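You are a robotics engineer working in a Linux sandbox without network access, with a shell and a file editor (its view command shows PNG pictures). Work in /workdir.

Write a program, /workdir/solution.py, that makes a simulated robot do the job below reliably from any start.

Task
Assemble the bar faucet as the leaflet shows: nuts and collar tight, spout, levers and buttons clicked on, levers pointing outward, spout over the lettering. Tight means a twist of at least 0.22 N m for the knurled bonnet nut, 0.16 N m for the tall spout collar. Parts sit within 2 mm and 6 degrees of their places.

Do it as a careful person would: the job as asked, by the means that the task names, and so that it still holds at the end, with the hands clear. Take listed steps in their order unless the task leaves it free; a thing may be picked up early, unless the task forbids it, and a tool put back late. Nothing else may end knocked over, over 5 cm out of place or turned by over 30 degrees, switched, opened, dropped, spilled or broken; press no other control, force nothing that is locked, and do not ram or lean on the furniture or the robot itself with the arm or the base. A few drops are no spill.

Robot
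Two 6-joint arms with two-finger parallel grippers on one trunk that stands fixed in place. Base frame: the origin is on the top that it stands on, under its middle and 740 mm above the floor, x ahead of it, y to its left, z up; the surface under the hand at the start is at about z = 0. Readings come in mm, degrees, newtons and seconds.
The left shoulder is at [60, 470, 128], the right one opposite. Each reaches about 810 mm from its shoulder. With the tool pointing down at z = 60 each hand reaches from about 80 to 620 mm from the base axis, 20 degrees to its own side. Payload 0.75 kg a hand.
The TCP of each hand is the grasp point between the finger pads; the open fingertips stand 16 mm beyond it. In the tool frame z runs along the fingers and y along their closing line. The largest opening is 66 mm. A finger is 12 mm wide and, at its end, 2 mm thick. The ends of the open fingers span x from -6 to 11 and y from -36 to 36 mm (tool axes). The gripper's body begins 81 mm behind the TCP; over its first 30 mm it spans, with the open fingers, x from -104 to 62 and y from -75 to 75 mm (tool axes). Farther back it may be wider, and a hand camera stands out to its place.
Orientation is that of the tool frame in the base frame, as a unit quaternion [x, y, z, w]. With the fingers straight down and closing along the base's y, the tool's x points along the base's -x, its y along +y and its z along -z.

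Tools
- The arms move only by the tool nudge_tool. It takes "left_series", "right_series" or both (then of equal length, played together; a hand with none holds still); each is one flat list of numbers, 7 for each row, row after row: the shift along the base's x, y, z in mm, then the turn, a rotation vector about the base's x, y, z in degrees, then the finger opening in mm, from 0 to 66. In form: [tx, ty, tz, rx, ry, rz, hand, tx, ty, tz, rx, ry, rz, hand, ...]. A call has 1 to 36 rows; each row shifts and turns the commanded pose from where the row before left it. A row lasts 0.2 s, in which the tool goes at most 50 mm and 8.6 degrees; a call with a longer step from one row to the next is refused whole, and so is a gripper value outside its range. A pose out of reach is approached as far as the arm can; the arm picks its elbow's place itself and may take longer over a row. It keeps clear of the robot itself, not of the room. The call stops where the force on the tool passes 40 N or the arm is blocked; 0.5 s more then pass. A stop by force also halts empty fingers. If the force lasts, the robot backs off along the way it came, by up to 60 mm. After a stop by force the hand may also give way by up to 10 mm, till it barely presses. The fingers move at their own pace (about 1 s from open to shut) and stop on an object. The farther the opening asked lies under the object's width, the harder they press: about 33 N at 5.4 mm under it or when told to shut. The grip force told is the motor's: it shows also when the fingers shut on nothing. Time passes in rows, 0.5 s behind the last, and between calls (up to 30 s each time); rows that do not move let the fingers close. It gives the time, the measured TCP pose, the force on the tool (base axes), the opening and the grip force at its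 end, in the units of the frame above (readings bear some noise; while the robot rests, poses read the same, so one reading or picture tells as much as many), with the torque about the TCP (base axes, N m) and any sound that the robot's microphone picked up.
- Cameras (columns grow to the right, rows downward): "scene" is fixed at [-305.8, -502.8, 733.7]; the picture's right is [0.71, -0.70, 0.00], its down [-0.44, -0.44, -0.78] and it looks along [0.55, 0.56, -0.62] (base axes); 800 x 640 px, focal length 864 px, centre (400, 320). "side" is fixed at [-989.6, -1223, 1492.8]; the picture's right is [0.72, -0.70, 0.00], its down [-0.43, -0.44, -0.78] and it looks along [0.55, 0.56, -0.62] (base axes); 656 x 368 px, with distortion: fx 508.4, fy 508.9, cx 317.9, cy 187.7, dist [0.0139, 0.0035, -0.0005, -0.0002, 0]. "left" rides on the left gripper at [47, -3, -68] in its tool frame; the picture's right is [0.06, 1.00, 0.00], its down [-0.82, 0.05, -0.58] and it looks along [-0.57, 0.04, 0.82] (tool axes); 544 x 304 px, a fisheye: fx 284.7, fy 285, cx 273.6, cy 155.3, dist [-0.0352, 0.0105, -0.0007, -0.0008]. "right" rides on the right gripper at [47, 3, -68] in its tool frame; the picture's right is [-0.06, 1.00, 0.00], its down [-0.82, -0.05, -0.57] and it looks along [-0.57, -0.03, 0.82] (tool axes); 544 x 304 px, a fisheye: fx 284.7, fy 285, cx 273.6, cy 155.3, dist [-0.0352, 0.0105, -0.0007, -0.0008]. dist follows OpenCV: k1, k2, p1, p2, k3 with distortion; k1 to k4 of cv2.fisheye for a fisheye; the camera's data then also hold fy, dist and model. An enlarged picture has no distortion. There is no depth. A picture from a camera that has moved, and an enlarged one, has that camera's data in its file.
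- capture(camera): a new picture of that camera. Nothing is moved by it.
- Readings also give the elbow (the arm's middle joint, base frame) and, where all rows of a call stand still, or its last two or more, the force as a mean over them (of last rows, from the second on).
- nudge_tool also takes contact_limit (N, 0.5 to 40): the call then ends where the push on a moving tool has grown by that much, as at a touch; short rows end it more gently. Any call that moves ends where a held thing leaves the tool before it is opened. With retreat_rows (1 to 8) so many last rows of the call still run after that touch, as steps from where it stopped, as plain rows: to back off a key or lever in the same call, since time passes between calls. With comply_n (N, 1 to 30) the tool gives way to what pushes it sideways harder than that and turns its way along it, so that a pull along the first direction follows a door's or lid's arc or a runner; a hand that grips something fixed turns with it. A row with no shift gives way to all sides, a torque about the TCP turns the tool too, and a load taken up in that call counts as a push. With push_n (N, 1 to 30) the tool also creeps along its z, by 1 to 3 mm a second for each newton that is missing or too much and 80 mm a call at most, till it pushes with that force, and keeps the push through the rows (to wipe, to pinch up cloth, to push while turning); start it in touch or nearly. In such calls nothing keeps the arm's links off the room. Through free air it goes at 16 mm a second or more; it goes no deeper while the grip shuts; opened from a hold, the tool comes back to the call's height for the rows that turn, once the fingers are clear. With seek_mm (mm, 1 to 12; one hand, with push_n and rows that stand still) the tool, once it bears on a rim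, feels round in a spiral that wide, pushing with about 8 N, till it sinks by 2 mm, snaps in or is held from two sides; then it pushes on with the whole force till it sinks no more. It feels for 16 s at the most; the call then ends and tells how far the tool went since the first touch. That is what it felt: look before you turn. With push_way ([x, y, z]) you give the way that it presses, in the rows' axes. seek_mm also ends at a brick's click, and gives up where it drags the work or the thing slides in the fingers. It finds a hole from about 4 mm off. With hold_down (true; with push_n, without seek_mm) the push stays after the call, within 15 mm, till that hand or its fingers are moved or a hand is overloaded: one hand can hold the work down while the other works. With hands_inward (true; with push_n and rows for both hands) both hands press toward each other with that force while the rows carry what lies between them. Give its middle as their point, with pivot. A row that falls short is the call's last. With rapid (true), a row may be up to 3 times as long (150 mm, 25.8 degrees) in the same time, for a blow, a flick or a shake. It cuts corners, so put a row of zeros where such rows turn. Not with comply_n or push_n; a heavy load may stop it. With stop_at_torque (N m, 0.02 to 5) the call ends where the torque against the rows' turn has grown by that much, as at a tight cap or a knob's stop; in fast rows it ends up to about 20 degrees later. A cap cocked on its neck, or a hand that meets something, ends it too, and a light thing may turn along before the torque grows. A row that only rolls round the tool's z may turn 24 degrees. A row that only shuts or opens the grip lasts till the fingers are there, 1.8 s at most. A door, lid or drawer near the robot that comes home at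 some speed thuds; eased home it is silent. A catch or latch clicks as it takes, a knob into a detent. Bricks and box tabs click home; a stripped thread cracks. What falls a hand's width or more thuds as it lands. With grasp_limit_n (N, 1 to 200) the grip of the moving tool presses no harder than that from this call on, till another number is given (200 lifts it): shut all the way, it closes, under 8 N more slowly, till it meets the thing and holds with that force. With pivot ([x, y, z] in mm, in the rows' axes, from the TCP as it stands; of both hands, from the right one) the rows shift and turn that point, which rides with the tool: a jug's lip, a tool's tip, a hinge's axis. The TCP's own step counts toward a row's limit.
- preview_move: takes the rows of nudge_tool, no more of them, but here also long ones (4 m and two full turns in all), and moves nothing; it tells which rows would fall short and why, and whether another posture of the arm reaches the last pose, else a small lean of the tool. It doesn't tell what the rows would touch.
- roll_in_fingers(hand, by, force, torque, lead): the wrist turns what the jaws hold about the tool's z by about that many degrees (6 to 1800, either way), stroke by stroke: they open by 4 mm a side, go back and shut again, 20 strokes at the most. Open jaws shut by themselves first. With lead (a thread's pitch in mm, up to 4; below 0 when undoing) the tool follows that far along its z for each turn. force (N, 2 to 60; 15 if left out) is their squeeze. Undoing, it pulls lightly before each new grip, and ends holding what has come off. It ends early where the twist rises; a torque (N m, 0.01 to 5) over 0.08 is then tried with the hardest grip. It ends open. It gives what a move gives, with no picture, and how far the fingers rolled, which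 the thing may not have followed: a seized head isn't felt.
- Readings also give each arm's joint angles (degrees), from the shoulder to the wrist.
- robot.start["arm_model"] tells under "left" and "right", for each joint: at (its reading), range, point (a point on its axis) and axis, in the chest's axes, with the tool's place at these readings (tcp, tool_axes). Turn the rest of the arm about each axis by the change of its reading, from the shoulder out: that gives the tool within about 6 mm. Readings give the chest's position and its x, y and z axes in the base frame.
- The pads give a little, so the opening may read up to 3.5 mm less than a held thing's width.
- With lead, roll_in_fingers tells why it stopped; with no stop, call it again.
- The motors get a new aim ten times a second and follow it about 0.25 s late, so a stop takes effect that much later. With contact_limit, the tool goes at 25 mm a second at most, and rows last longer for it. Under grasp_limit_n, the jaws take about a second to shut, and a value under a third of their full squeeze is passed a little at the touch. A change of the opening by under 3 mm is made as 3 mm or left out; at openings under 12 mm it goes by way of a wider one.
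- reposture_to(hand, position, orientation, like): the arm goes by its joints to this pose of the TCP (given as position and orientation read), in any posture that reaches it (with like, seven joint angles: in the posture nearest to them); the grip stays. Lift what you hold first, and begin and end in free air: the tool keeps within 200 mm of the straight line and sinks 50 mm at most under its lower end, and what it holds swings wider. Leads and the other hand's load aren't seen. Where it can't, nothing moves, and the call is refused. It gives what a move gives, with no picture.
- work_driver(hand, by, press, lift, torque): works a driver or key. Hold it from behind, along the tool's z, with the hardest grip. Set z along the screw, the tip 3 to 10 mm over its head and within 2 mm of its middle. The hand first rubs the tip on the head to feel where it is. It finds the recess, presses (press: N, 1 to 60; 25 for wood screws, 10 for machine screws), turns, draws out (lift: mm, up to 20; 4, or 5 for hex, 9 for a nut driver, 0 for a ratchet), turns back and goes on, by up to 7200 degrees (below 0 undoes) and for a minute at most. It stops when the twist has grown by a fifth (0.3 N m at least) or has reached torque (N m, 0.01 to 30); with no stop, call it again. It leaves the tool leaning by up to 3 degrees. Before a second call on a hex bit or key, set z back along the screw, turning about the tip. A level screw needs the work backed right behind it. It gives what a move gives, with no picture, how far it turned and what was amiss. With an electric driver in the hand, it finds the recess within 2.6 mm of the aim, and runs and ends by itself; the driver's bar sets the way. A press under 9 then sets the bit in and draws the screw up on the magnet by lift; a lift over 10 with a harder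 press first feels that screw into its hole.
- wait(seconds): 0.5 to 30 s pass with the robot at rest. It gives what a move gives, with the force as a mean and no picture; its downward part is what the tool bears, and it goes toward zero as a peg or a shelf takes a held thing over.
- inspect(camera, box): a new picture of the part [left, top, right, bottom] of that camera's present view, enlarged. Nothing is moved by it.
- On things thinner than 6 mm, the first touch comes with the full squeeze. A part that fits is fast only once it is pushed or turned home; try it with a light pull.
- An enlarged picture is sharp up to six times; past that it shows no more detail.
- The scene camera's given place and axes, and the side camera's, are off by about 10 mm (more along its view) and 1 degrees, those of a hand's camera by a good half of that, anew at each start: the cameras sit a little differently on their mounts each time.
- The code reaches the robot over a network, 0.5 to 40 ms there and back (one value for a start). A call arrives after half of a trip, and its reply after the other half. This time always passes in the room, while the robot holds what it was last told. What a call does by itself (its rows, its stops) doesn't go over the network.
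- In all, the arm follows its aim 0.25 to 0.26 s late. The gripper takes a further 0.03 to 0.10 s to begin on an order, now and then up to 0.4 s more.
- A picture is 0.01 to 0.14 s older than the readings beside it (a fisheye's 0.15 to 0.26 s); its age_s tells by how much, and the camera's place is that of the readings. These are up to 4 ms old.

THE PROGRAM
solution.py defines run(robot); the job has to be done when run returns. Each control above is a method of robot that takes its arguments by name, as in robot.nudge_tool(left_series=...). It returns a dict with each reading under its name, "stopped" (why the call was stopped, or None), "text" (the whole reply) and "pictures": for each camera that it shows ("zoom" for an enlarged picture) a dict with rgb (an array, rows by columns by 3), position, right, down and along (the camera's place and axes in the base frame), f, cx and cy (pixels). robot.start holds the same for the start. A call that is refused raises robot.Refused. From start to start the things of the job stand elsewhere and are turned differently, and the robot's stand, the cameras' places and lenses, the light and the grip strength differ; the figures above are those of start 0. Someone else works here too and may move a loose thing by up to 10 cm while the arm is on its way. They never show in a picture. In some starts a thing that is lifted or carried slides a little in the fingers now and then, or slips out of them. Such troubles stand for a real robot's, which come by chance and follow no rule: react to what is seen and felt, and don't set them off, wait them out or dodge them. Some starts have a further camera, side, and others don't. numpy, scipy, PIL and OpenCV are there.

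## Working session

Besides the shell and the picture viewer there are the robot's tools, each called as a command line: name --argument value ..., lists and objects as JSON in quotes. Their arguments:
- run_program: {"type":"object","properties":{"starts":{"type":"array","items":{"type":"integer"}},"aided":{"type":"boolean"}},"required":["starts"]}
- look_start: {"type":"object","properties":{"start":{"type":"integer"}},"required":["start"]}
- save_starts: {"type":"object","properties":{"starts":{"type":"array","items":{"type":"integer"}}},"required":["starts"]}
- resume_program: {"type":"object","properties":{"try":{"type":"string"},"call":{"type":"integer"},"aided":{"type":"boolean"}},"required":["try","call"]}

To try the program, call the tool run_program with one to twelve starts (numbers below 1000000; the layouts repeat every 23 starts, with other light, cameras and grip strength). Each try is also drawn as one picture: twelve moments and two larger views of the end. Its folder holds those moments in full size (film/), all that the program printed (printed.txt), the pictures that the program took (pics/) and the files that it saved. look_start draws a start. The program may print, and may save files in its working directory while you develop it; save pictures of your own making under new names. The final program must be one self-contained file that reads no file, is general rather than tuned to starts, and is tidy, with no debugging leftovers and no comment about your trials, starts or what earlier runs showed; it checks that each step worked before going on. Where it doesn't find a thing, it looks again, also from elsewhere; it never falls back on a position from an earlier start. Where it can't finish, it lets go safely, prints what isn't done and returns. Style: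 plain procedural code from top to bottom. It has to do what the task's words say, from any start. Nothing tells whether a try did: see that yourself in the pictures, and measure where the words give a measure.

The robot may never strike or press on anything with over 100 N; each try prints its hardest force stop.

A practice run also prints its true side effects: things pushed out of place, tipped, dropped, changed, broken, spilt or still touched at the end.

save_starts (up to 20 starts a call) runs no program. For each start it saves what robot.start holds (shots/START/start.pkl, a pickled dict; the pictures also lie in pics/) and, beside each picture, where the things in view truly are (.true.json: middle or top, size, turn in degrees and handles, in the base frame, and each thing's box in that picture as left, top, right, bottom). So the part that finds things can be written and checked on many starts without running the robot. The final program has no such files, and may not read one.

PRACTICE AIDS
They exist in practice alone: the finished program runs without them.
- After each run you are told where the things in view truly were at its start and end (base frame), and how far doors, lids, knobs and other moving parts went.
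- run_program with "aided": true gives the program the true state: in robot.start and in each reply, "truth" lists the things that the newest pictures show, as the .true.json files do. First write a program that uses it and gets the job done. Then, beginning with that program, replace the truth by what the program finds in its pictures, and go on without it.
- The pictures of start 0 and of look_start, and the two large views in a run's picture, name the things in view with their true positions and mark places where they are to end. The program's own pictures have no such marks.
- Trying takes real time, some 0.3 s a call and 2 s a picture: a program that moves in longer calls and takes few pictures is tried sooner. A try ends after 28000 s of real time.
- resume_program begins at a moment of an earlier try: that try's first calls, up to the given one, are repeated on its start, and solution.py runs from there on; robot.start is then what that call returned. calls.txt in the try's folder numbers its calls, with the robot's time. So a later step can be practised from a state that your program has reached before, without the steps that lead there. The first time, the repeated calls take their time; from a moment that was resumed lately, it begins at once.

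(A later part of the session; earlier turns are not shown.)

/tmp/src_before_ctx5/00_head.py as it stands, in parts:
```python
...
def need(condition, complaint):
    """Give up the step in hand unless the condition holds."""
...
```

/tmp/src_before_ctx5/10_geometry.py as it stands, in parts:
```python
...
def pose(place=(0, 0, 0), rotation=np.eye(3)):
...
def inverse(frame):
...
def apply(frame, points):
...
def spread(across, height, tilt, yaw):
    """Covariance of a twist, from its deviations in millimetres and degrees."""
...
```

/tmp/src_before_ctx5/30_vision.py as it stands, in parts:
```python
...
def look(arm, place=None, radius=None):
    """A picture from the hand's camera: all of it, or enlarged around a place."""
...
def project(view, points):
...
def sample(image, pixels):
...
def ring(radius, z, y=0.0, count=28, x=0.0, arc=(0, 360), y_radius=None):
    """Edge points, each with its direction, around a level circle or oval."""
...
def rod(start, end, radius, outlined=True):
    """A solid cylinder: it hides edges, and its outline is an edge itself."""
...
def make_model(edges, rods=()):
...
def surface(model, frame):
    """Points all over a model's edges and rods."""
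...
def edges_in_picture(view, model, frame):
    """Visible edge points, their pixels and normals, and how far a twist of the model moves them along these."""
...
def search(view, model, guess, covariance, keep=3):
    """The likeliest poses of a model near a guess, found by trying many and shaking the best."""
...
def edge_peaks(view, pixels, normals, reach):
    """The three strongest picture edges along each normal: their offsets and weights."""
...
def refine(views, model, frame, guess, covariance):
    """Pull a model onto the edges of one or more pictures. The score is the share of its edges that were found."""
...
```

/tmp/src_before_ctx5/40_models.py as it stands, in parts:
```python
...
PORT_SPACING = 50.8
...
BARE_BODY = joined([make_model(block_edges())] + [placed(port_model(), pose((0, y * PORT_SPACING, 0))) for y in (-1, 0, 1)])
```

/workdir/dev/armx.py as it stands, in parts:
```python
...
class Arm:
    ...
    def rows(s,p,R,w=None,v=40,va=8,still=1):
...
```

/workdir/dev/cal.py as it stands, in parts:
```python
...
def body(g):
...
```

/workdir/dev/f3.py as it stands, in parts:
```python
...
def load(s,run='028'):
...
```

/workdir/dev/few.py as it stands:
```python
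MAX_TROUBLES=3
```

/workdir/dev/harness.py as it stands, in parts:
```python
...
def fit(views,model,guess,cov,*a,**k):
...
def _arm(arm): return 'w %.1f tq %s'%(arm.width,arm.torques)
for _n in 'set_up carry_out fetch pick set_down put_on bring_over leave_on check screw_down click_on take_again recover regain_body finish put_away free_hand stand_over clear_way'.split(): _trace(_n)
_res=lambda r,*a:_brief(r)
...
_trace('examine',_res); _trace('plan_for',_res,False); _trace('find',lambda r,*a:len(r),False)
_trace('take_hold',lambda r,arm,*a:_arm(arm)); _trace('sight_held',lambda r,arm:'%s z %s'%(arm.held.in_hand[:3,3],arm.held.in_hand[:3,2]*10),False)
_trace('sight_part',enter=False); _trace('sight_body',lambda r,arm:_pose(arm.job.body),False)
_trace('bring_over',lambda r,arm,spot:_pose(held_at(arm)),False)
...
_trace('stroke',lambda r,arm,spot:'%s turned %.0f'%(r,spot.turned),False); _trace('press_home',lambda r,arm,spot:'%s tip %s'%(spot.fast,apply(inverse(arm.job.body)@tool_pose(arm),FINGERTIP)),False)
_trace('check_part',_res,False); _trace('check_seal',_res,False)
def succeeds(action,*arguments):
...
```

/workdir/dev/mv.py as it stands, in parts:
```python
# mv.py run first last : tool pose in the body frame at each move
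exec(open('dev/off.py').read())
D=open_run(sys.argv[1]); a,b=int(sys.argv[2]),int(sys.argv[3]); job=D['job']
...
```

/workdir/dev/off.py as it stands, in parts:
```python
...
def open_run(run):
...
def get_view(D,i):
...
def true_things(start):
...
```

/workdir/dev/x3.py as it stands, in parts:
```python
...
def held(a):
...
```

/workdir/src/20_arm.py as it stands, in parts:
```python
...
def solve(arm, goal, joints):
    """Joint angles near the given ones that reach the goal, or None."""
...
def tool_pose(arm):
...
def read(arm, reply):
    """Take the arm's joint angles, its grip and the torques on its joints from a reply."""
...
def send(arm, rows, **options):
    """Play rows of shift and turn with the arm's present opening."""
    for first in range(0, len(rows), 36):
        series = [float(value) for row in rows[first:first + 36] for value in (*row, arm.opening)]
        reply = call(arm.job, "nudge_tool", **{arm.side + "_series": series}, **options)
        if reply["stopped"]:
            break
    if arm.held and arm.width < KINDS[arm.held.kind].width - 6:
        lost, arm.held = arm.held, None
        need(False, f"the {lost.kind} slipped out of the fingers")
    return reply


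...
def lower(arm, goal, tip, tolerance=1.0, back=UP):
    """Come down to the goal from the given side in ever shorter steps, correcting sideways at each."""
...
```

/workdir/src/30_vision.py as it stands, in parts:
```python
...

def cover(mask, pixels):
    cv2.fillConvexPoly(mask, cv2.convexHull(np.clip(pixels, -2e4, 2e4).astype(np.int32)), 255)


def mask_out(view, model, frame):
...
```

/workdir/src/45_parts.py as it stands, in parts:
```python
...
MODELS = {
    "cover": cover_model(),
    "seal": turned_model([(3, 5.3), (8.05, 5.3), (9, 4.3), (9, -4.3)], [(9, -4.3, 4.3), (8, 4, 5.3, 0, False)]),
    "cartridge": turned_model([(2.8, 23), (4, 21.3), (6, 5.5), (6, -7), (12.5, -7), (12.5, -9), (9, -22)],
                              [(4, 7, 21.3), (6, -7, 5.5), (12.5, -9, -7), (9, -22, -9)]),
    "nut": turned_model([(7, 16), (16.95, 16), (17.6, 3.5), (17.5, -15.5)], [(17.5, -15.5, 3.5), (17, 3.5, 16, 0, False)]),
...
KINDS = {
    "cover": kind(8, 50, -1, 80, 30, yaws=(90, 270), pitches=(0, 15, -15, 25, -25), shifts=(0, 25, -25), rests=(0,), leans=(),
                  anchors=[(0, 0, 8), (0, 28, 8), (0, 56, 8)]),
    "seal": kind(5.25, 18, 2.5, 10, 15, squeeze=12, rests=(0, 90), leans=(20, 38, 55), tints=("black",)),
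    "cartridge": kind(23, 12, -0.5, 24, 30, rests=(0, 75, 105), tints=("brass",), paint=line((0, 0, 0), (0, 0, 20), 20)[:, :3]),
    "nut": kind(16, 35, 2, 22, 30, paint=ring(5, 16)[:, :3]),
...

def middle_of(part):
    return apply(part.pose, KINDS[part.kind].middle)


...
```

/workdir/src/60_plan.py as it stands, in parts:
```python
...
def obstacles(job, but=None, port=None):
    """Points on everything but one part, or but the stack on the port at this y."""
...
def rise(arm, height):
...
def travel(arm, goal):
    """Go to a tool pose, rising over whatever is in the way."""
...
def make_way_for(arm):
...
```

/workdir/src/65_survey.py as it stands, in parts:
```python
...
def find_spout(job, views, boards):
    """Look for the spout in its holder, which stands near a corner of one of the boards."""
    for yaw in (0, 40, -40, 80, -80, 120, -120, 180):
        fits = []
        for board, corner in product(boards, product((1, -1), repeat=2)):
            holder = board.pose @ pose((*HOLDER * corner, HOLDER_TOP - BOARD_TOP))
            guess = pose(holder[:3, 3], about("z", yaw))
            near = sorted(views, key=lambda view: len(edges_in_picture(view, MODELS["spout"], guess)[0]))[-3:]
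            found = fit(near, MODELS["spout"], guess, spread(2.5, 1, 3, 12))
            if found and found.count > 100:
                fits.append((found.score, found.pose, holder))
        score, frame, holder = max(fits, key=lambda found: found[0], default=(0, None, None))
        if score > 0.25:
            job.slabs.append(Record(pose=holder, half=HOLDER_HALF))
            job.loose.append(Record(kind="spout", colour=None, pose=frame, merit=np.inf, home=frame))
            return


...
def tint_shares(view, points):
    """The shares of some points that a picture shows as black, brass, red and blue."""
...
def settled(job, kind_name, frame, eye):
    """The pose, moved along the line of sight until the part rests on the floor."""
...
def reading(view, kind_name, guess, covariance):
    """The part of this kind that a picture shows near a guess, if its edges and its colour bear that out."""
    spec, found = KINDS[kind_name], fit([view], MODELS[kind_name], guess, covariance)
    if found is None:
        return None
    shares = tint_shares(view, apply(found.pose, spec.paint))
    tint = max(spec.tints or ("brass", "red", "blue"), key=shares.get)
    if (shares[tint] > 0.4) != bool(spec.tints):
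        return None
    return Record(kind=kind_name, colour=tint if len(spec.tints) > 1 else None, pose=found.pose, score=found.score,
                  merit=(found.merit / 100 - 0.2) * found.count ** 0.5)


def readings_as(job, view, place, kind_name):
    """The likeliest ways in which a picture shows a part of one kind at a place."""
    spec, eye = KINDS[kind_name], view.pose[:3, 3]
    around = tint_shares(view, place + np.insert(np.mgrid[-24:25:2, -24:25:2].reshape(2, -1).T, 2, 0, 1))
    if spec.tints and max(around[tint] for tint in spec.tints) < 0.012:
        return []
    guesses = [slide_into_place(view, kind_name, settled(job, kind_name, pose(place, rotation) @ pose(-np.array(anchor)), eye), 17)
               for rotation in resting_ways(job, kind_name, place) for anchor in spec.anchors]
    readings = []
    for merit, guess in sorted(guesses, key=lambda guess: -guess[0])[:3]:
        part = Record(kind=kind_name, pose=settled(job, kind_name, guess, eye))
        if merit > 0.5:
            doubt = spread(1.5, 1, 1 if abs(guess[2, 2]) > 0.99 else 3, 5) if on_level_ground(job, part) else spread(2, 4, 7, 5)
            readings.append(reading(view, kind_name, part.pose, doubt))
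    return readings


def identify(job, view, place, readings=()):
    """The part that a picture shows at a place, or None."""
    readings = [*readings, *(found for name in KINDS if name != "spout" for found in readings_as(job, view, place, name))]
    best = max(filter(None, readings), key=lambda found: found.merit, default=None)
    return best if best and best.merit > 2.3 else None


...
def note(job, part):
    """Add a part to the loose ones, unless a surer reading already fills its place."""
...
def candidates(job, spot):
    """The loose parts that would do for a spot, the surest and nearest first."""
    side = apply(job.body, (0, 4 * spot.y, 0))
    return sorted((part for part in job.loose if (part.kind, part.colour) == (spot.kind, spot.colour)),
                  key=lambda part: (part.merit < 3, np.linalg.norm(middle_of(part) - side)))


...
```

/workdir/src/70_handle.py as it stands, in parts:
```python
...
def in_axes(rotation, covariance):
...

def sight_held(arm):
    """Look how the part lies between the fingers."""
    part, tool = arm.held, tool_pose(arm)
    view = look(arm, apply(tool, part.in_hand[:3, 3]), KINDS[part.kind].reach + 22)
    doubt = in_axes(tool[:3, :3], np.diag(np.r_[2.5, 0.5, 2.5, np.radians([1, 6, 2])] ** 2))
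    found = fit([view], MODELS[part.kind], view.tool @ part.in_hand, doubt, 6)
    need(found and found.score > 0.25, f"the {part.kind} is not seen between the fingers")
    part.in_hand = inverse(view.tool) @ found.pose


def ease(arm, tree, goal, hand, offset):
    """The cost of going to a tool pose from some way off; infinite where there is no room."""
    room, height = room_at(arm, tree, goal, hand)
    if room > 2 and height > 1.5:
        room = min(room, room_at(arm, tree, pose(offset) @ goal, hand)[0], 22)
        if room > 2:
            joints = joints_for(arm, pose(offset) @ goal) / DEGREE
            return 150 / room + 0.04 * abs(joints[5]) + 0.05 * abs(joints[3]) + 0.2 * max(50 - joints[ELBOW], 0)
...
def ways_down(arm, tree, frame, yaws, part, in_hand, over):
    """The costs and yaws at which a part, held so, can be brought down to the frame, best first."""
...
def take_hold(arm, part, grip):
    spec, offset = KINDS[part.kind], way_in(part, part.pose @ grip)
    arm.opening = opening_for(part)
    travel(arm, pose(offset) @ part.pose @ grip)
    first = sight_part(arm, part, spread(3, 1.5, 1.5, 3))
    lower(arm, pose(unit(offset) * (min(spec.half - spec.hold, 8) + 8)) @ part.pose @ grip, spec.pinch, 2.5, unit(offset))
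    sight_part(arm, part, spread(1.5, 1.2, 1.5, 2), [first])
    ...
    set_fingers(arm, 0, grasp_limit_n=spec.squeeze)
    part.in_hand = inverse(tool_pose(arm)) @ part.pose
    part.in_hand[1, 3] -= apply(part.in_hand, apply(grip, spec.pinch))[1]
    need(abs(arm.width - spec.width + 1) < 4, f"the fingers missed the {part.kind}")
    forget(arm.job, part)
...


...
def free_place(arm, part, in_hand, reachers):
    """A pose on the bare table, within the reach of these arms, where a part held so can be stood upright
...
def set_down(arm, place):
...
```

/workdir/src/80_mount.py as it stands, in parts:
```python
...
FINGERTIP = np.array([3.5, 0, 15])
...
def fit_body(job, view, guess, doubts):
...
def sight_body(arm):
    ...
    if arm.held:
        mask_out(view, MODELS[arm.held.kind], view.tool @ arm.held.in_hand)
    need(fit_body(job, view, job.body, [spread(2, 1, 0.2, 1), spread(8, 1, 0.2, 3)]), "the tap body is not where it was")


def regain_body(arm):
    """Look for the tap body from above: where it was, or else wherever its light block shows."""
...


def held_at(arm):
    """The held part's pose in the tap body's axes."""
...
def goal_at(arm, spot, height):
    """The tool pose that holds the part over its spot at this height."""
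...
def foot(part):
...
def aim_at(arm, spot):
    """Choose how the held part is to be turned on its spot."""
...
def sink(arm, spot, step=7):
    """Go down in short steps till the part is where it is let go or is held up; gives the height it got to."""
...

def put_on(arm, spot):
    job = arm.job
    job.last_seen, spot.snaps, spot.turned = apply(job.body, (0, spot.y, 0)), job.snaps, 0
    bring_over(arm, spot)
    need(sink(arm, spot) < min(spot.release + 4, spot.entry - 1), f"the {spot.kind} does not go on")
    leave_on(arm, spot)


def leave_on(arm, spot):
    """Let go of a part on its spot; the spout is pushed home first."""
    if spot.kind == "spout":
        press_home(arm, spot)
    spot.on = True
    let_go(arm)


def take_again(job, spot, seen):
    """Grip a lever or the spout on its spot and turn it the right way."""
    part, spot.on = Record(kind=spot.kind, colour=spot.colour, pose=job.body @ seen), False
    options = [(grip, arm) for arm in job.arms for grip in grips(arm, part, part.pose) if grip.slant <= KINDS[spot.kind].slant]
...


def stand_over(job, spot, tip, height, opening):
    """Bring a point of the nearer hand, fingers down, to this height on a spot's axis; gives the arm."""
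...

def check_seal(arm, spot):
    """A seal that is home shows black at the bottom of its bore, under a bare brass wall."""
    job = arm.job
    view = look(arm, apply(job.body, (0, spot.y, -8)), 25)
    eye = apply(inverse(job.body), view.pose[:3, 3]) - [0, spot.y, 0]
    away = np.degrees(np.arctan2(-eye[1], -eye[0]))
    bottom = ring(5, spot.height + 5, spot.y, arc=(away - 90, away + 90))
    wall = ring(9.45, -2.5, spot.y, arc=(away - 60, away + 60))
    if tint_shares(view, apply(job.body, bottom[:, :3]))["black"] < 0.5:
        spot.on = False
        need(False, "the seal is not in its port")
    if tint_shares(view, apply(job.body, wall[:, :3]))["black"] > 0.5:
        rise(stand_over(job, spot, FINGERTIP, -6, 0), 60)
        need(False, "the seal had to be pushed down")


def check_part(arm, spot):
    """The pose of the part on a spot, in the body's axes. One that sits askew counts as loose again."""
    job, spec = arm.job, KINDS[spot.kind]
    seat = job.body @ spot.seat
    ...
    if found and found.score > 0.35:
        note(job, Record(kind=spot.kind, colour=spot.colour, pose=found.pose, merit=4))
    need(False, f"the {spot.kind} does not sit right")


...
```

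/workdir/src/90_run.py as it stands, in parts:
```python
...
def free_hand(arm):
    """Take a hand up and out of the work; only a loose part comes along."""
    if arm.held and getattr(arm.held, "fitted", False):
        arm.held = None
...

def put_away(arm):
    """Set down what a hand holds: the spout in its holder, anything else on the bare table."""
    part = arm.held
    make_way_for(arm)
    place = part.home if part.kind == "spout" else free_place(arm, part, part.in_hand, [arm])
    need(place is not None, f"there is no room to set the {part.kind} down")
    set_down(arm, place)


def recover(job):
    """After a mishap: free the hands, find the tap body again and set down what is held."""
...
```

View /workdir/runs/029_start0/film.png

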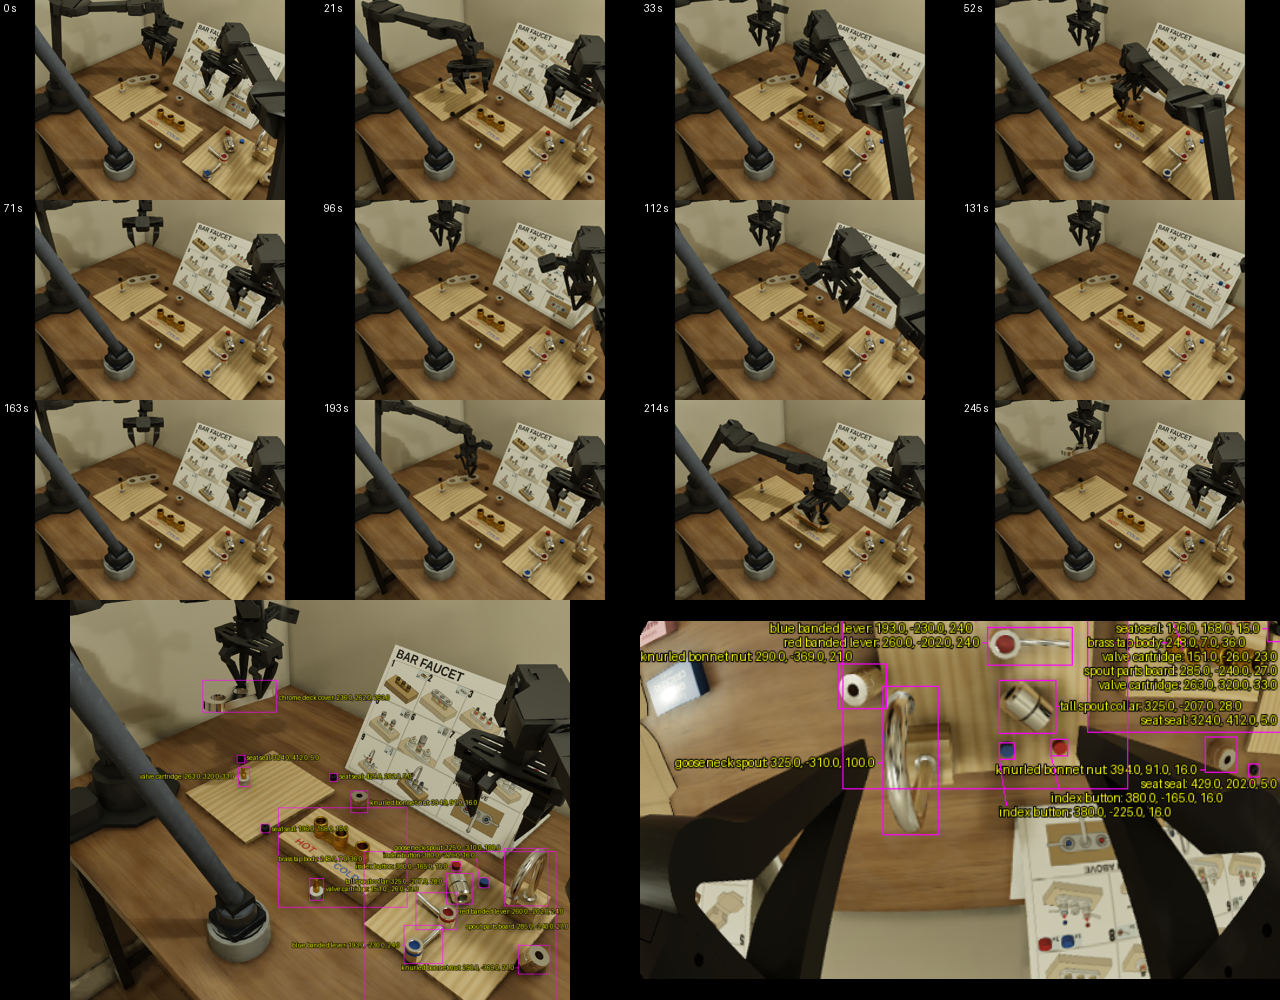

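```bash
cd /workdir; sed -n 183,190p runs/029_start0/calls.txt; python -c "
import cv2,numpy as np
a=cv2.imread('runs/029_start0/film/10_214s.png'); b=cv2.imread('runs/029_start0/film/11_245s.png'); print(a.shape)
A=cv2.resize(a[240:420,300:500],None,fx=4,fy=4,interpolation=cv2.INTER_CUBIC); B=cv2.resize(b[40:220,180:380],None,fx=4,fy=4,interpolation=cv2.INTER_CUBIC)
cv2.imwrite('m0.png',np.hstack([A,B]))"; grep -h -A3 -i "cover" runs/0[12]*/printed.txt | grep -i -E "sunk|TRUE the cover" | head -30
```

```text
183 211.8 s inspect
184 213.0 s nudge_tool
185 214.1 s nudge_tool
186 215.2 s nudge_tool
187 216.3 s nudge_tool
188 217.5 s nudge_tool
189 218.6 s nudge_tool
190 220.5 s nudge_tool
(400, 640, 3)
   TRUE the cover at the middle port ['[  1.  -0. -28.] yaw 93 tilt 0'] body [248.   7.]
   TRUE the cover at the middle port ['[  0.   0. -28.] yaw 92 tilt 0'] body [248.   7.] 2
   TRUE the cover at the middle port ['[  1.   1. -28.] yaw 92 tilt 0'] body [248.   7.] 2
   TRUE the cover at the middle port ['[  0.   0. -28.] yaw 93 tilt 0'] body [248.   7.] 2
   TRUE the cover at the middle port ['[ -1.   0. -28.] yaw 90 tilt 0'] body [275. -40.] 0
   TRUE the cover at the middle port ['[  0.   0. -28.] yaw 92 tilt 0'] body [248.   7.] 2
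   TRUE the cover at the middle port ['[  1.   1. -28.] yaw 92 tilt 0'] body [248.   7.] 2
   TRUE the cover at the middle port ['[ 0.3 12.   0. ] yaw 97 tilt 7'] body [286. -53.] 6Traceback (most recent call last):
  File "<string>", line 5, in <module>
    cv2.imwrite('m0.png',np.hstack([A,B]))
                         ~~~~~~~~~^^^^^^^
    return _nx.concatenate(arrs, 1, dtype=dtype, casting=casting)
           ~~~~~~~~~~~~~~~^^^^^^^^^^^^^^^^^^^^^^^^^^^^^^^^^^^^^^^
ValueError: all the input array dimensions except for the concatenation axis must match exactly, but along dimension 0, the array at index 0 has size 640 and the array at index 1 has size 720
```

View /workdir/m0.png

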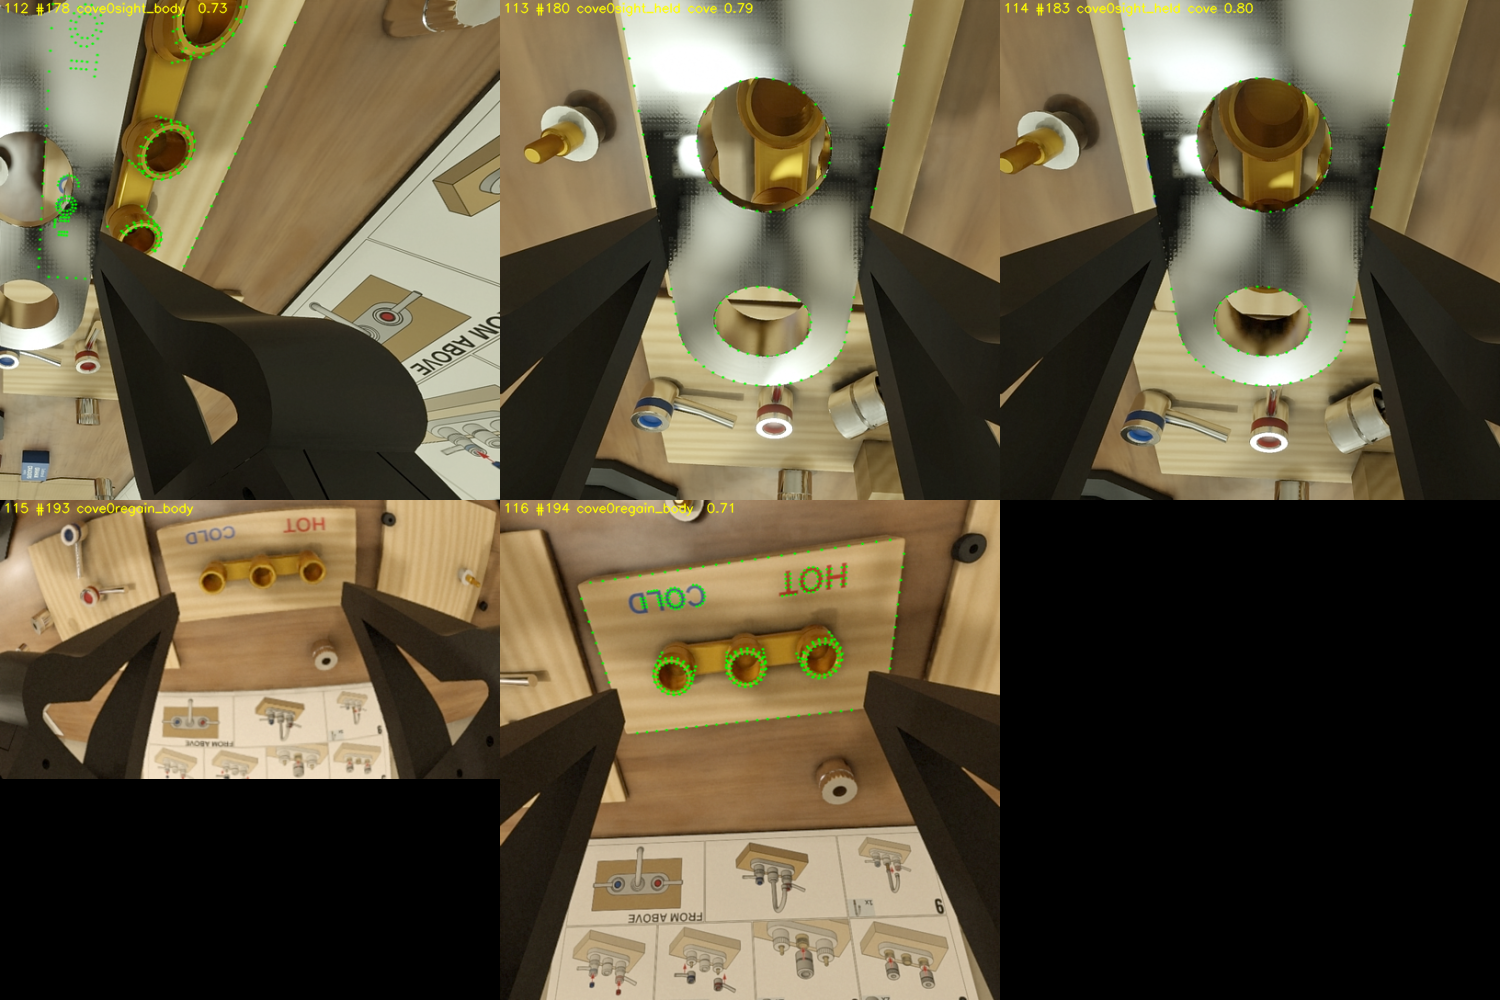

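```bash
cd /workdir; python dev/sv.py 029_start0 "[56,60,61,68,71,73,75,78,83,91,101,102,88,67,47]" 300; python - <<'EOF'
import json,glob
for s in range(12):
    seen={}
    for f in glob.glob('/workdir/shots/%d/pics/*.true.json'%s):
        for t in json.load(open(f))['things']: seen[t['name'],tuple(t['centre'])]=t
    print(s,' '.join('%s:%d'%(t['name'].split()[-1][:4],t.get('tilt',0)) for t in seen.values() if t.get('tilt',0)>2))
EOF
```

```text
0 nut:19 coll:90 spou:3
1 seal:53 coll:90 spou:3
2 coll:90 spou:3
3 cove:7 seal:180 coll:90 spou:3
4 cove:5 seal:51 coll:90 spou:3
5 nut:19 coll:90 spou:3
6 cove:7 coll:90 spou:3
7 coll:90 spou:3
8 coll:90 spou:3
9 cove:4 coll:90 spou:3
10 coll:90 spou:3
11 coll:90 leve:22 spou:3
```

View /workdir/m0.png

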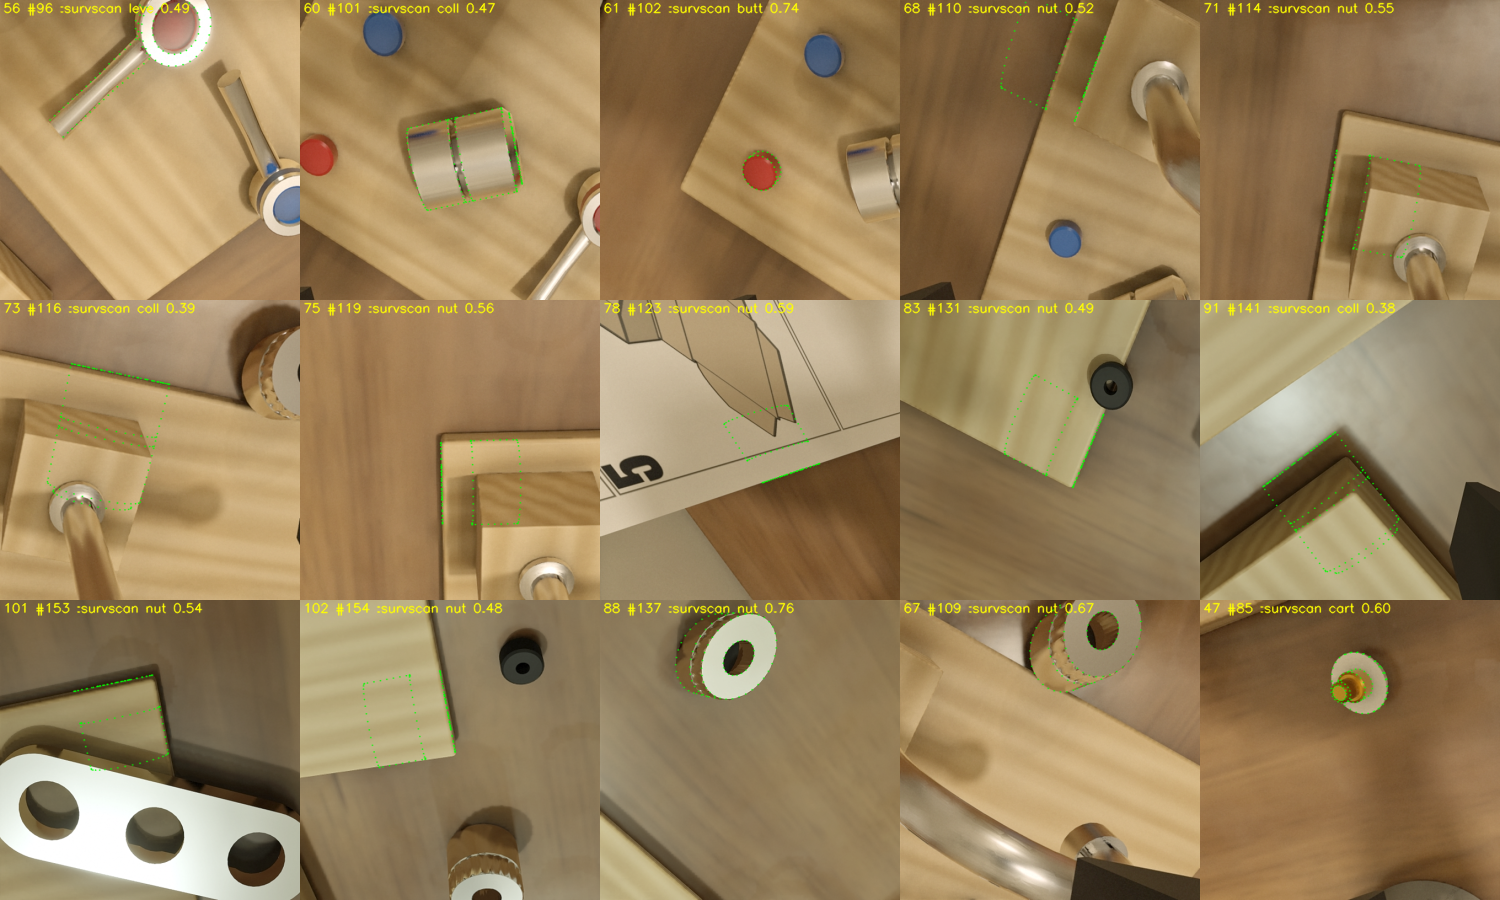

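```bash
cd /workdir; cat > dev/g1.py <<'EOF'
exec(open('dev/off.py').read())
NAMES={'cover':'cover','seal':'seal','cartridge':'cartridge','nut':'nut','collar':'collar','lever':'lever','button':'button'}
def label(s,kind,P):
    m=apply(P,KINDS[kind].middle)
    for t in true_things(s):
        if kind in t['name'] and 'board' not in t['name'] and np.linalg.norm((m-t['centre'])[:2])<19 and abs(P[2,3]-t['centre'][2])<8: return True
    return False
def measures(v,kind,P):
    pts,px,nr,_=edges_in_picture(v,MODELS[kind],P)
    off,w=edge_peaks(v,px,nr,3); hit=(w/(1+(off/1.5)**2)**2).max(1)
    sc=v.focal[0]/np.linalg.norm(P[:3,3]-v.pose[:3,3])
    d=np.linalg.norm(px[:,None]-px,axis=2)/sc
    wt=1/np.exp(-(d/1.5)**2).sum(1)
    s=(hit*wt).sum()/wt.sum(); n=wt.sum()
    strong=np.clip((hit-.35)/.4,0,1); s2=(strong*wt).sum()/wt.sum()
    ang=np.arctan2(nr[:,1],nr[:,0]); 
    # weakest direction
    M=(nr.T*(hit*wt))@nr; N=(nr.T*wt)@nr; e=np.linalg.eigvals(np.linalg.solve(N,M)).real
    rel=px-px.mean(0); sec=(np.arctan2(rel[:,1],rel[:,0])/np.pi*4).astype(int)%8 ; sec=np.floor(np.arctan2(rel[:,1],rel[:,0])/np.pi*4).astype(int)%8
    ss=np.sort([(hit*wt)[sec==k].sum()/wt[sec==k].sum() for k in range(8) if (sec==k).sum()>2])
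    return hit.mean(),len(hit),s,n,(s-.2)*n**.5,s2,(s2-.15)*n**.5,e.min(),ss[:len(ss)//2].mean()
for run in sys.argv[1:]:
    D=open_run(run); s=int(run.split('start')[1]); rows=[]
    for i,e in enumerate(D['views']):
        if 'surv' in e['tag'] and 'scan' in e['tag'] and e['pic'].get('model')!='fisheye':
            fs=[f for f in D['fits'] if f['views'][-1]==i and f['found']]
            if not fs: continue
            v=get_view(D,i); best={}
            for f in fs:
                k=f['name']; spec=KINDS[k]; sh=tint_shares(v,apply(f['found'].pose,spec.paint)); t=max(spec.tints or ("brass","red","blue"),key=sh.get)
                if (sh[t]>.4)!=bool(spec.tints): continue
                m=measures(v,k,f['found'].pose); L=label(s,k,f['found'].pose)
                if L not in best or m[4]>best[L][1][4]: best[L]=(k,m)
            for L,(k,m) in best.items(): rows.append((L,m[4],i,k,m))
    for L,_,i,k,m in sorted(rows,key=lambda r:(r[0],-r[1])):
        if L or m[4]>1.3: print(run[4:],'TRUE ' if L else 'false',i,k[:5],np.array(m))
EOF
python dev/g1.py 029_start0 029_start5
```

```text
start0 false 55 lever [ 0.7  99.    0.71 87.38  4.74  0.81  6.2   0.64  0.63]
start0 false 56 lever [ 0.53 55.    0.56 48.97  2.53  0.54  2.76  0.55  0.42]
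start0 false 96 cover [ 0.42 73.    0.44 68.73  1.95  0.45  2.52  0.35  0.3 ]
start0 false 78 nut [  0.59 106.     0.44  58.67   1.8    0.45   2.3    0.1    0.15]
start0 false 75 colla [  0.49 166.     0.38  82.85   1.68   0.41   2.4    0.36   0.16]
start0 false 71 nut [  0.57 106.     0.41  50.19   1.45   0.38   1.65   0.33   0.2 ]
start0 false 50 cover [ 0.35 77.    0.36 74.18  1.4   0.38  2.01  0.31  0.26]
start0 false 101 nut [ 0.45 84.    0.39 51.92  1.35  0.42  1.95  0.37  0.11]
start0 false 68 nut [  0.53 101.     0.38  51.51   1.33   0.39   1.75   0.04   0.15]
start0 TRUE  88 nut [ 0.76 97.    0.77 90.21  5.39  0.85  6.65  0.73  0.71]
start0 TRUE  96 cover [ 0.78 85.    0.78 84.87  5.34  0.87  6.61  0.76  0.71]
start0 TRUE  55 lever [  0.69 122.     0.7  107.69   5.19   0.77   6.46   0.62   0.63]
start0 TRUE  67 nut [ 0.67 83.    0.68 78.48  4.25  0.75  5.29  0.6   0.54]
start0 TRUE  82 seal [ 0.8  72.    0.81 42.22  3.97  0.93  5.05  0.79  0.76]
start0 TRUE  100 seal [ 0.74 75.    0.75 48.72  3.81  0.86  4.97  0.72  0.7 ]
start0 TRUE  95 seal [ 0.76 75.    0.77 41.71  3.65  0.85  4.53  0.73  0.72]
start0 TRUE  90 cartr [  0.61 111.     0.61  68.43   3.43   0.65   4.13   0.59   0.58]
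start0 TRUE  47 cartr [  0.6  106.     0.62  62.17   3.28   0.66   4.06   0.57   0.56]
start0 TRUE  61 butto [ 0.75 36.    0.78 28.3   3.07  0.86  3.8   0.7   0.7 ]
start0 TRUE  60 colla [  0.47 162.     0.52  88.9    2.99   0.49   3.18   0.5    0.42]
start0 TRUE  56 lever [ 0.49 91.    0.5  83.98  2.79  0.45  2.75  0.49  0.38]
start0 TRUE  62 butto [ 0.74 34.    0.74 26.04  2.76  0.82  3.43  0.69  0.62]
start5 false 99 cover [ 0.62 83.    0.62 77.91  3.75  0.67  4.59  0.51  0.49]
start5 false 67 nut [ 0.52 52.    0.51 28.81  1.68  0.59  2.37  0.44  0.4 ]
start5 false 77 cover [  0.34 120.     0.34 118.35   1.49   0.38   2.52   0.02   0.02]
start5 false 74 nut [ 0.48 76.    0.42 46.64  1.49  0.43  1.94  0.41  0.12]
start5 false 70 butto [ 0.46 33.    0.47 24.81  1.36  0.42  1.36  0.44  0.29]
start5 false 48 colla [  0.34 162.     0.32 112.21   1.32   0.32   1.82   0.29   0.11]
start5 TRUE  99 cover [  0.78 127.     0.78 124.65   6.52   0.9    8.34   0.73   0.75]
start5 TRUE  57 lever [  0.72 123.     0.73 114.14   5.67   0.82   7.17   0.72   0.68]
start5 TRUE  50 nut [ 0.69 95.    0.71 87.    4.78  0.78  5.87  0.64  0.62]
start5 TRUE  47 nut [ 0.71 80.    0.71 72.2   4.34  0.76  5.15  0.67  0.64]
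start5 TRUE  84 cartr [  0.59 116.     0.59  86.31   3.65   0.64   4.51   0.49   0.51]
start5 TRUE  81 seal [ 0.73 74.    0.75 41.47  3.55  0.83  4.4   0.74  0.68]
start5 TRUE  82 seal [ 0.74 72.    0.75 41.65  3.54  0.86  4.55  0.71  0.7 ]
start5 TRUE  70 lever [  0.53 119.     0.54 105.2    3.49   0.52   3.81   0.53   0.4 ]
start5 TRUE  92 seal [ 0.72 72.    0.73 42.64  3.47  0.82  4.35  0.69  0.65]
start5 TRUE  91 cartr [  0.66 106.     0.65  56.78   3.38   0.69   4.07   0.61   0.61]
start5 TRUE  64 butto [ 0.76 33.    0.78 24.91  2.9   0.87  3.59  0.77  0.68]
start5 TRUE  71 colla [  0.45 159.     0.47 114.18   2.89   0.42   2.93   0.46   0.41]
start5 TRUE  58 butto [ 0.72 34.    0.75 25.28  2.75  0.84  3.45  0.72  0.64]
start5 TRUE  61 butto [ 0.71 34.    0.74 25.21  2.69  0.82  3.35  0.71  0.61]
start5 TRUE  63 colla [  0.1  139.     0.1  114.19  -1.1    0.04  -1.17   0.05   0.06]
```

```bash
cd /workdir; cat > dev/g2.py <<'EOF'
exec(open('dev/off.py').read())
D=open_run('029_start5')
for i,y in ((127,50.8),(132,50.8),(137,50.8),(142,50.8),(154,0)):
    v=get_view(D,i); body=v.body
    eye=apply(inverse(body),v.pose[:3,3])-[0,y,0]; away=np.degrees(np.arctan2(-eye[1],-eye[0]))
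    for model in (make_model([ring(3,5.3,count=20),ring(8.05,5.3,count=20,arc=(away-70,away+70))]),make_model([ring(3,5.3,count=20)])):
      out=[]
      for h in range(-27,8,3):
        g=body@pose((0,y,h)); f=refine([v],model,g,g,spread(.4,1.5,.5,.1)); out.append(f.merit)
      print(i,np.array(out).round())
    for h in (-21,): print(tint_shares(v,apply(body,ring(5.5,h+5.3,y,arc=(away-90,away+90))[:,:3])), np.exp(sample(v.image,project(v,apply(body,ring(5.5,h+5.3,y,count=3,arc=(away-90,away+90))[:,:3]))))-30, v.arm.table)
EOF
python dev/g2.py
```

```text
127 [ 7.  8. 55. 19. 10.  6.  2.  2. 23. 15.  8. 20.]
127 [10. 21. 73. 28. 14. 11.  2.  4.  6.  1.  3.  8.]
{'black': np.float64(1.0), 'brass': np.float64(0.0), 'red': np.float64(0.0), 'blue': np.float64(0.0)} [[ 5.87  6.65  5.44]
 [27.22 29.48 27.31]
 [27.64 30.43 27.45]] [5.09 4.92 4.64]
132 [ 8.  8. 77. 21.  4.  3.  6.  3. 23. 10. 15.  9.]
132 [16. 16. 72. 20.  7.  2. 12.  5.  0.  4.  0. 14.]
{'black': np.float64(1.0), 'brass': np.float64(0.0), 'red': np.float64(0.0), 'blue': np.float64(0.0)} [[17.23 18.69 17.44]
 [17.49 19.02 16.7 ]
 [11.42 11.91 10.55]] [5.09 4.92 4.64]
137 [ 7.  6. 54. 18.  5.  3.  5.  3. 22. 12. 15. 12.]
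137 [11. 12. 45. 26. 10.  2. 10.  4.  1.  4.  2. 12.]
{'black': np.float64(1.0), 'brass': np.float64(0.0), 'red': np.float64(0.0), 'blue': np.float64(0.0)} [[16.76 18.14 16.07]
 [ 8.56  9.33  7.6 ]
 [ 6.95  7.31  5.99]] [5.09 4.92 4.64]
142 [ 9.  8. 72. 12.  4.  5.  7. 21. 16. 14. 17. 19.]
142 [11. 14. 64.  8.  7.  1. 11.  8.  1.  1.  5. 14.]
{'black': np.float64(1.0), 'brass': np.float64(0.0), 'red': np.float64(0.0), 'blue': np.float64(0.0)} [[19.68 21.32 19.58]
 [21.46 22.44 20.65]
 [21.46 22.52 20.42]] [5.09 4.92 4.64]
154 [ 6.  9. 55. 16.  4. 10.  2.  3. 22. 16.  6. 17.]
154 [ 8. 13. 71. 17. 11. 18.  4.  5.  7.  2.  2.  9.]
{'black': np.float64(1.0), 'brass': np.float64(0.0), 'red': np.float64(0.0), 'blue': np.float64(0.0)} [[ 3.84  4.22  2.75]
 [26.98 29.69 27.02]
 [13.91 15.31 14.05]] [5.09 4.92 4.64]
```

```bash
cd /workdir; cat > /tmp/ed.py <<'EOF'
import re
def sub(fn,a,b,n=1):
    p='/workdir/src/'+fn; s=open(p).read(); assert s.count(a)>=1,(fn,a); assert n==0 or s.count(a)==n,(fn,a,s.count(a)); open(p,'w').write(s.replace(a,b))
def func(fn,name,new):
    p='/workdir/src/'+fn; s=open(p).read(); m=re.search(r'^def %s\(.*?(?=^\S|\Z)'%name,s[0:],re.S|re.M)
    i=s.index('def %s('%name) if s.startswith('def %s('%name) else s.index('\ndef %s('%name)+1
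    m=re.search(r'\n\n\n(?=\S)|\n*\Z',s[i:]); j=i+m.start()
    open(p,'w').write(s[:i]+new.strip('\n')+s[j:] if new.strip() else s[:i]+s[j:].lstrip('\n'))
EOF
cp /tmp/ed.py dev/ed.py
cat > /tmp/e1.py <<'EOF'
exec(open('/workdir/dev/ed.py').read())
func('30_vision.py','cover','''
def cover(mask, pixels):
    return cv2.fillConvexPoly(mask, cv2.convexHull(np.clip(pixels, -2e4, 2e4).astype(np.int32)), 255)
''')
func('30_vision.py','mask_out','')
open('/workdir/src/30_vision.py','a').write('''

def evidence(view, model, frame):
    """How clearly a picture shows a model's edges; those that fall on each other count once."""
    _, pixels, normals, _ = edges_in_picture(view, model, frame)
    if len(pixels) < 12:
        return 0.0
    offsets, weights = edge_peaks(view, pixels, normals, 3)
    hits = (weights / (1 + (offsets / 1.5) ** 2) ** 2).max(1)
    near = 1.5 * view.focal[0] / np.linalg.norm(frame[:3, 3] - view.pose[:3, 3])
    shares = 1 / np.exp(-((pixels[:, None] - pixels) ** 2).sum(2) / near ** 2).sum(1)
    return (hits - 0.2) @ shares / shares.sum() ** 0.5
''')
sub('45_parts.py','def middle_of(part):','''def make_part(kind_name, frame, colour=None, merit=4.0):
    """A part with its pose, how surely it was seen, where it was picked up and how it lies in the hand."""
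    return Record(kind=kind_name, colour=colour, pose=frame, merit=merit, home=frame, in_hand=None, fitted=False)


def middle_of(part):''')
sub('65_survey.py','Record(kind="spout", colour=None, pose=frame, merit=np.inf, home=frame)','make_part("spout", frame, merit=np.inf)')
sub('65_survey.py','''    return Record(kind=kind_name, colour=tint if len(spec.tints) > 1 else None, pose=found.pose, score=found.score,
                  merit=(found.merit / 100 - 0.2) * found.count ** 0.5)''','''    return make_part(kind_name, found.pose, tint if len(spec.tints) > 1 else None, evidence(view, MODELS[kind_name], found.pose))''')
sub('65_survey.py','part = Record(kind=kind_name, pose=settled(job, kind_name, guess, eye))','part = make_part(kind_name, settled(job, kind_name, guess, eye))')
sub('65_survey.py','best.merit > 2.3','best.merit > 2.0')
sub('65_survey.py','part.merit < 3,','part.merit < 2.4,')
sub('20_arm.py','''        lost, arm.held = arm.held, None
''','''        lost, arm.held, arm.job.last_seen = arm.held, None, tool_pose(arm)[:3, 3]
''')
func('70_handle.py','sight_held','''
def sight_held(arm):
    """Look how the part lies between the fingers; tells whether it was seen."""
    part, tool = arm.held, tool_pose(arm)
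    view = look(arm, apply(tool, part.in_hand[:3, 3]), KINDS[part.kind].reach + 22)
    best = None
    for slide, swing, tries in ((2.5, 6, 6), (6, 20, 16)):
        doubt = in_axes(tool[:3, :3], np.diag(np.r_[slide, 0.5, slide, np.radians([1, swing, 2])] ** 2))
        found = fit([view], MODELS[part.kind], view.tool @ part.in_hand, doubt, tries)
        if found and found.score > (best.score + 0.06 if best else 0.25):
            best = found
        if best and best.score > 0.45:
            break
    if best:
        part.in_hand = inverse(view.tool) @ best.pose
    return best is not None
''')
sub('70_handle.py','''    part.in_hand = inverse(tool_pose(arm)) @ part.pose
''','''    part.home, part.in_hand = part.pose, inverse(tool_pose(arm)) @ part.pose
''')
func('80_mount.py','sight_body','''
def mask_held(view, part):
    """Blank out what a held part hides; the cover's holes can be seen through."""
    frame, blank = view.tool @ part.in_hand, np.zeros_like(view.mask)
    hides = blank.copy()
    for solid in MODELS[part.kind].rods:
        cover(hides, project(view, surface(make_model([np.zeros((0, 6))], [rod(solid.start, solid.end, solid.radius + 2)]), frame)))
    if part.kind == "cover":
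        for port in (-1, 0, 1):
            top, bottom = (cover(blank.copy(), project(view, apply(frame, ring(13.6, z, port * PORT_SPACING)[:, :3]))) for z in (8, -8))
            hides &= ~(top & bottom)
    view.mask |= hides


def sight_body(arm):
    job = arm.job
    view = look(arm, apply(job.body, (0, 0, -10)), 120)
    if arm.held:
        mask_held(view, arm.held)
    need(fit_body(job, view, job.body, [spread(2, 1, 0.2, 1), spread(8, 1, 0.2, 3)]), "the tap body is not where it was")
''')
func('80_mount.py','bring_over','''
def sight_load(arm):
    need(sight_held(arm), f"the {arm.held.kind} is not seen between the fingers")


def bring_over(arm, spot):
    """Carry the held part to just over its spot, looking at both on the way down."""
    travel(arm, goal_at(arm, spot, spot.entry + 22))
    sight_load(arm)
    if spot.kind != "cover":
        sight_body(arm)
    lower(arm, goal_at(arm, spot, spot.entry + 9), foot(arm.held), 2.5)
    sight_load(arm)
    if spot.kind == "cover":
        sight_through_cover(arm)
    lower(arm, goal_at(arm, spot, spot.entry + 3), foot(arm.held), 0.8)
''')
sub('80_mount.py','def regain_body(arm):','''def sight_through_cover(arm):
    """Correct the body's pose by the little of it that shows around the held cover and through its holes."""
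    view = look(arm, apply(arm.job.body, (0, 0, -10)), 120)
    mask_held(view, arm.held)
    found = fit([view], BARE_BODY, arm.job.body, spread(1.5, 0.5, 0.1, 0.5), 3)
    if found and found.score > 0.35 and found.count > 40:
        arm.job.body = found.pose


def regain_body(arm):''')
func('80_mount.py','put_on','''
def put_on(arm, spot):
    """Lower the held part onto its spot and let go; where it catches, lift it and aim anew."""
    job = arm.job
    job.last_seen, spot.snaps, spot.turned = apply(job.body, (0, spot.y, 0)), job.snaps, 0
    aim_at(arm, spot)
    if spot.kind == "cover":
        travel(arm, pose(job.body[:3, 0] * -65) @ goal_at(arm, spot, spot.entry + 45))
        sight_body(arm)
    for _ in range(3):
        bring_over(arm, spot)
        if sink(arm, spot) < min(spot.release + 4, spot.entry - 1):
            return leave_on(arm, spot)
        rise(arm, spot.entry + 22 - held_at(arm)[2, 3])
        sight_load(arm)
        aim_at(arm, spot)
    need(False, f"the {spot.kind} does not go on")
''')
sub('80_mount.py','part, spot.on = Record(kind=spot.kind, colour=spot.colour, pose=job.body @ seen), False','part, spot.on = make_part(spot.kind, job.body @ seen, spot.colour), False')
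sub('80_mount.py','note(job, Record(kind=spot.kind, colour=spot.colour, pose=found.pose, merit=4))','note(job, make_part(spot.kind, found.pose, spot.colour))')
func('80_mount.py','check_seal','''
def check_seal(arm, spot):
    """A seal shows black in its bore, and the rim of its hole tells how deep it lies."""
    job = arm.job
    view = look(arm, apply(job.body, (0, spot.y, -8)), 25)
    eye = apply(inverse(job.body), view.pose[:3, 3]) - [0, spot.y, 0]
    away = np.degrees(np.arctan2(-eye[1], -eye[0]))
    top = ring(5.5, spot.height + 5.3, spot.y, arc=(away - 90, away + 90))
    if tint_shares(view, apply(job.body, top[:, :3]))["black"] < 0.5:
        spot.on = False
        need(False, "the seal is not in its port")
    hole = make_model([ring(3, 5.3, count=20)])
    guesses = [job.body @ pose((0, spot.y, height)) for height in np.arange(spot.height, 7, 3)]
    fits = [refine([view], hole, guess, guess, spread(0.4, 1.5, 0.5, 0.1)) for guess in guesses]
    merits = [found.merit if found else 0 for found in fits]
    if max(merits[2:]) > max(*merits[:2], 35):
        rise(stand_over(job, spot, FINGERTIP, -4, 0), 60)
        need(False, "the seal had to be pushed down")
''')
sub('90_run.py','getattr(arm.held, "fitted", False)','arm.held.fitted')
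func('90_run.py','put_away','''
def put_away(arm):
    """Set down what a hand holds: where it was picked up, or else on the bare table."""
    part, place = arm.held, None
    make_way_for(arm)
    sight_held(arm)
    if part.kind != "spout" and ways_down(arm, obstacles(arm.job), part.home, [0], part, part.in_hand, 30)[0][0] == np.inf:
        place = free_place(arm, part, part.in_hand, [arm])
    set_down(arm, part.home if place is None else place)
''')
EOF
python /tmp/e1.py; sed -i "s/_trace('sight_held',lambda r,arm:'%s z %s'%(/_trace('sight_held',lambda r,arm:'%s %s z %s'%(r,/" dev/harness.py; sed -i "s/^_trace('sight_part',enter=False);/_trace('sight_through_cover',lambda r,arm:_pose(arm.job.body),False); &/" dev/harness.py
echo "MAX_TROUBLES=5" > dev/few.py; ./mk dev/few.py; grep -n "def mask_out\|mask_out" src/*.py; tail -30 src/30_vision.py | head -20
```

```text
            pulls = pulls ** 2 / (pulls.sum(1, keepdims=True) + 1e-9) * 2 / slack ** 2
            information = (slopes.T * pulls.sum(1)) @ slopes
            twist += np.linalg.solve(information + prior, (pulls * gaps).sum(1) @ slopes - prior @ (twist + strayed))
        frame = twisted(frame, twist)
    strayed += twist
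    return Record(pose=frame, score=score, count=len(slopes), information=information,
                  merit=100 * score - 0.5 * strayed @ prior @ strayed)


def fit(views, model, guess, covariance, tries=1, good=0.75):
    """The best pose of a model near a guess, or None; the search starts anew from elsewhere till it is good."""
    best = None
    for twist in np.vstack([np.zeros(6), scatter(1.5 * covariance, tries - 1)]):
        fits = [refine(views, model, frame, guess, covariance) for frame in search(views[-1], model, twisted(guess, twist), covariance)]
        best = max(filter(None, [best, *fits]), key=lambda found: found.merit, default=None)
        if best and best.score > good:
            break
    return best
```

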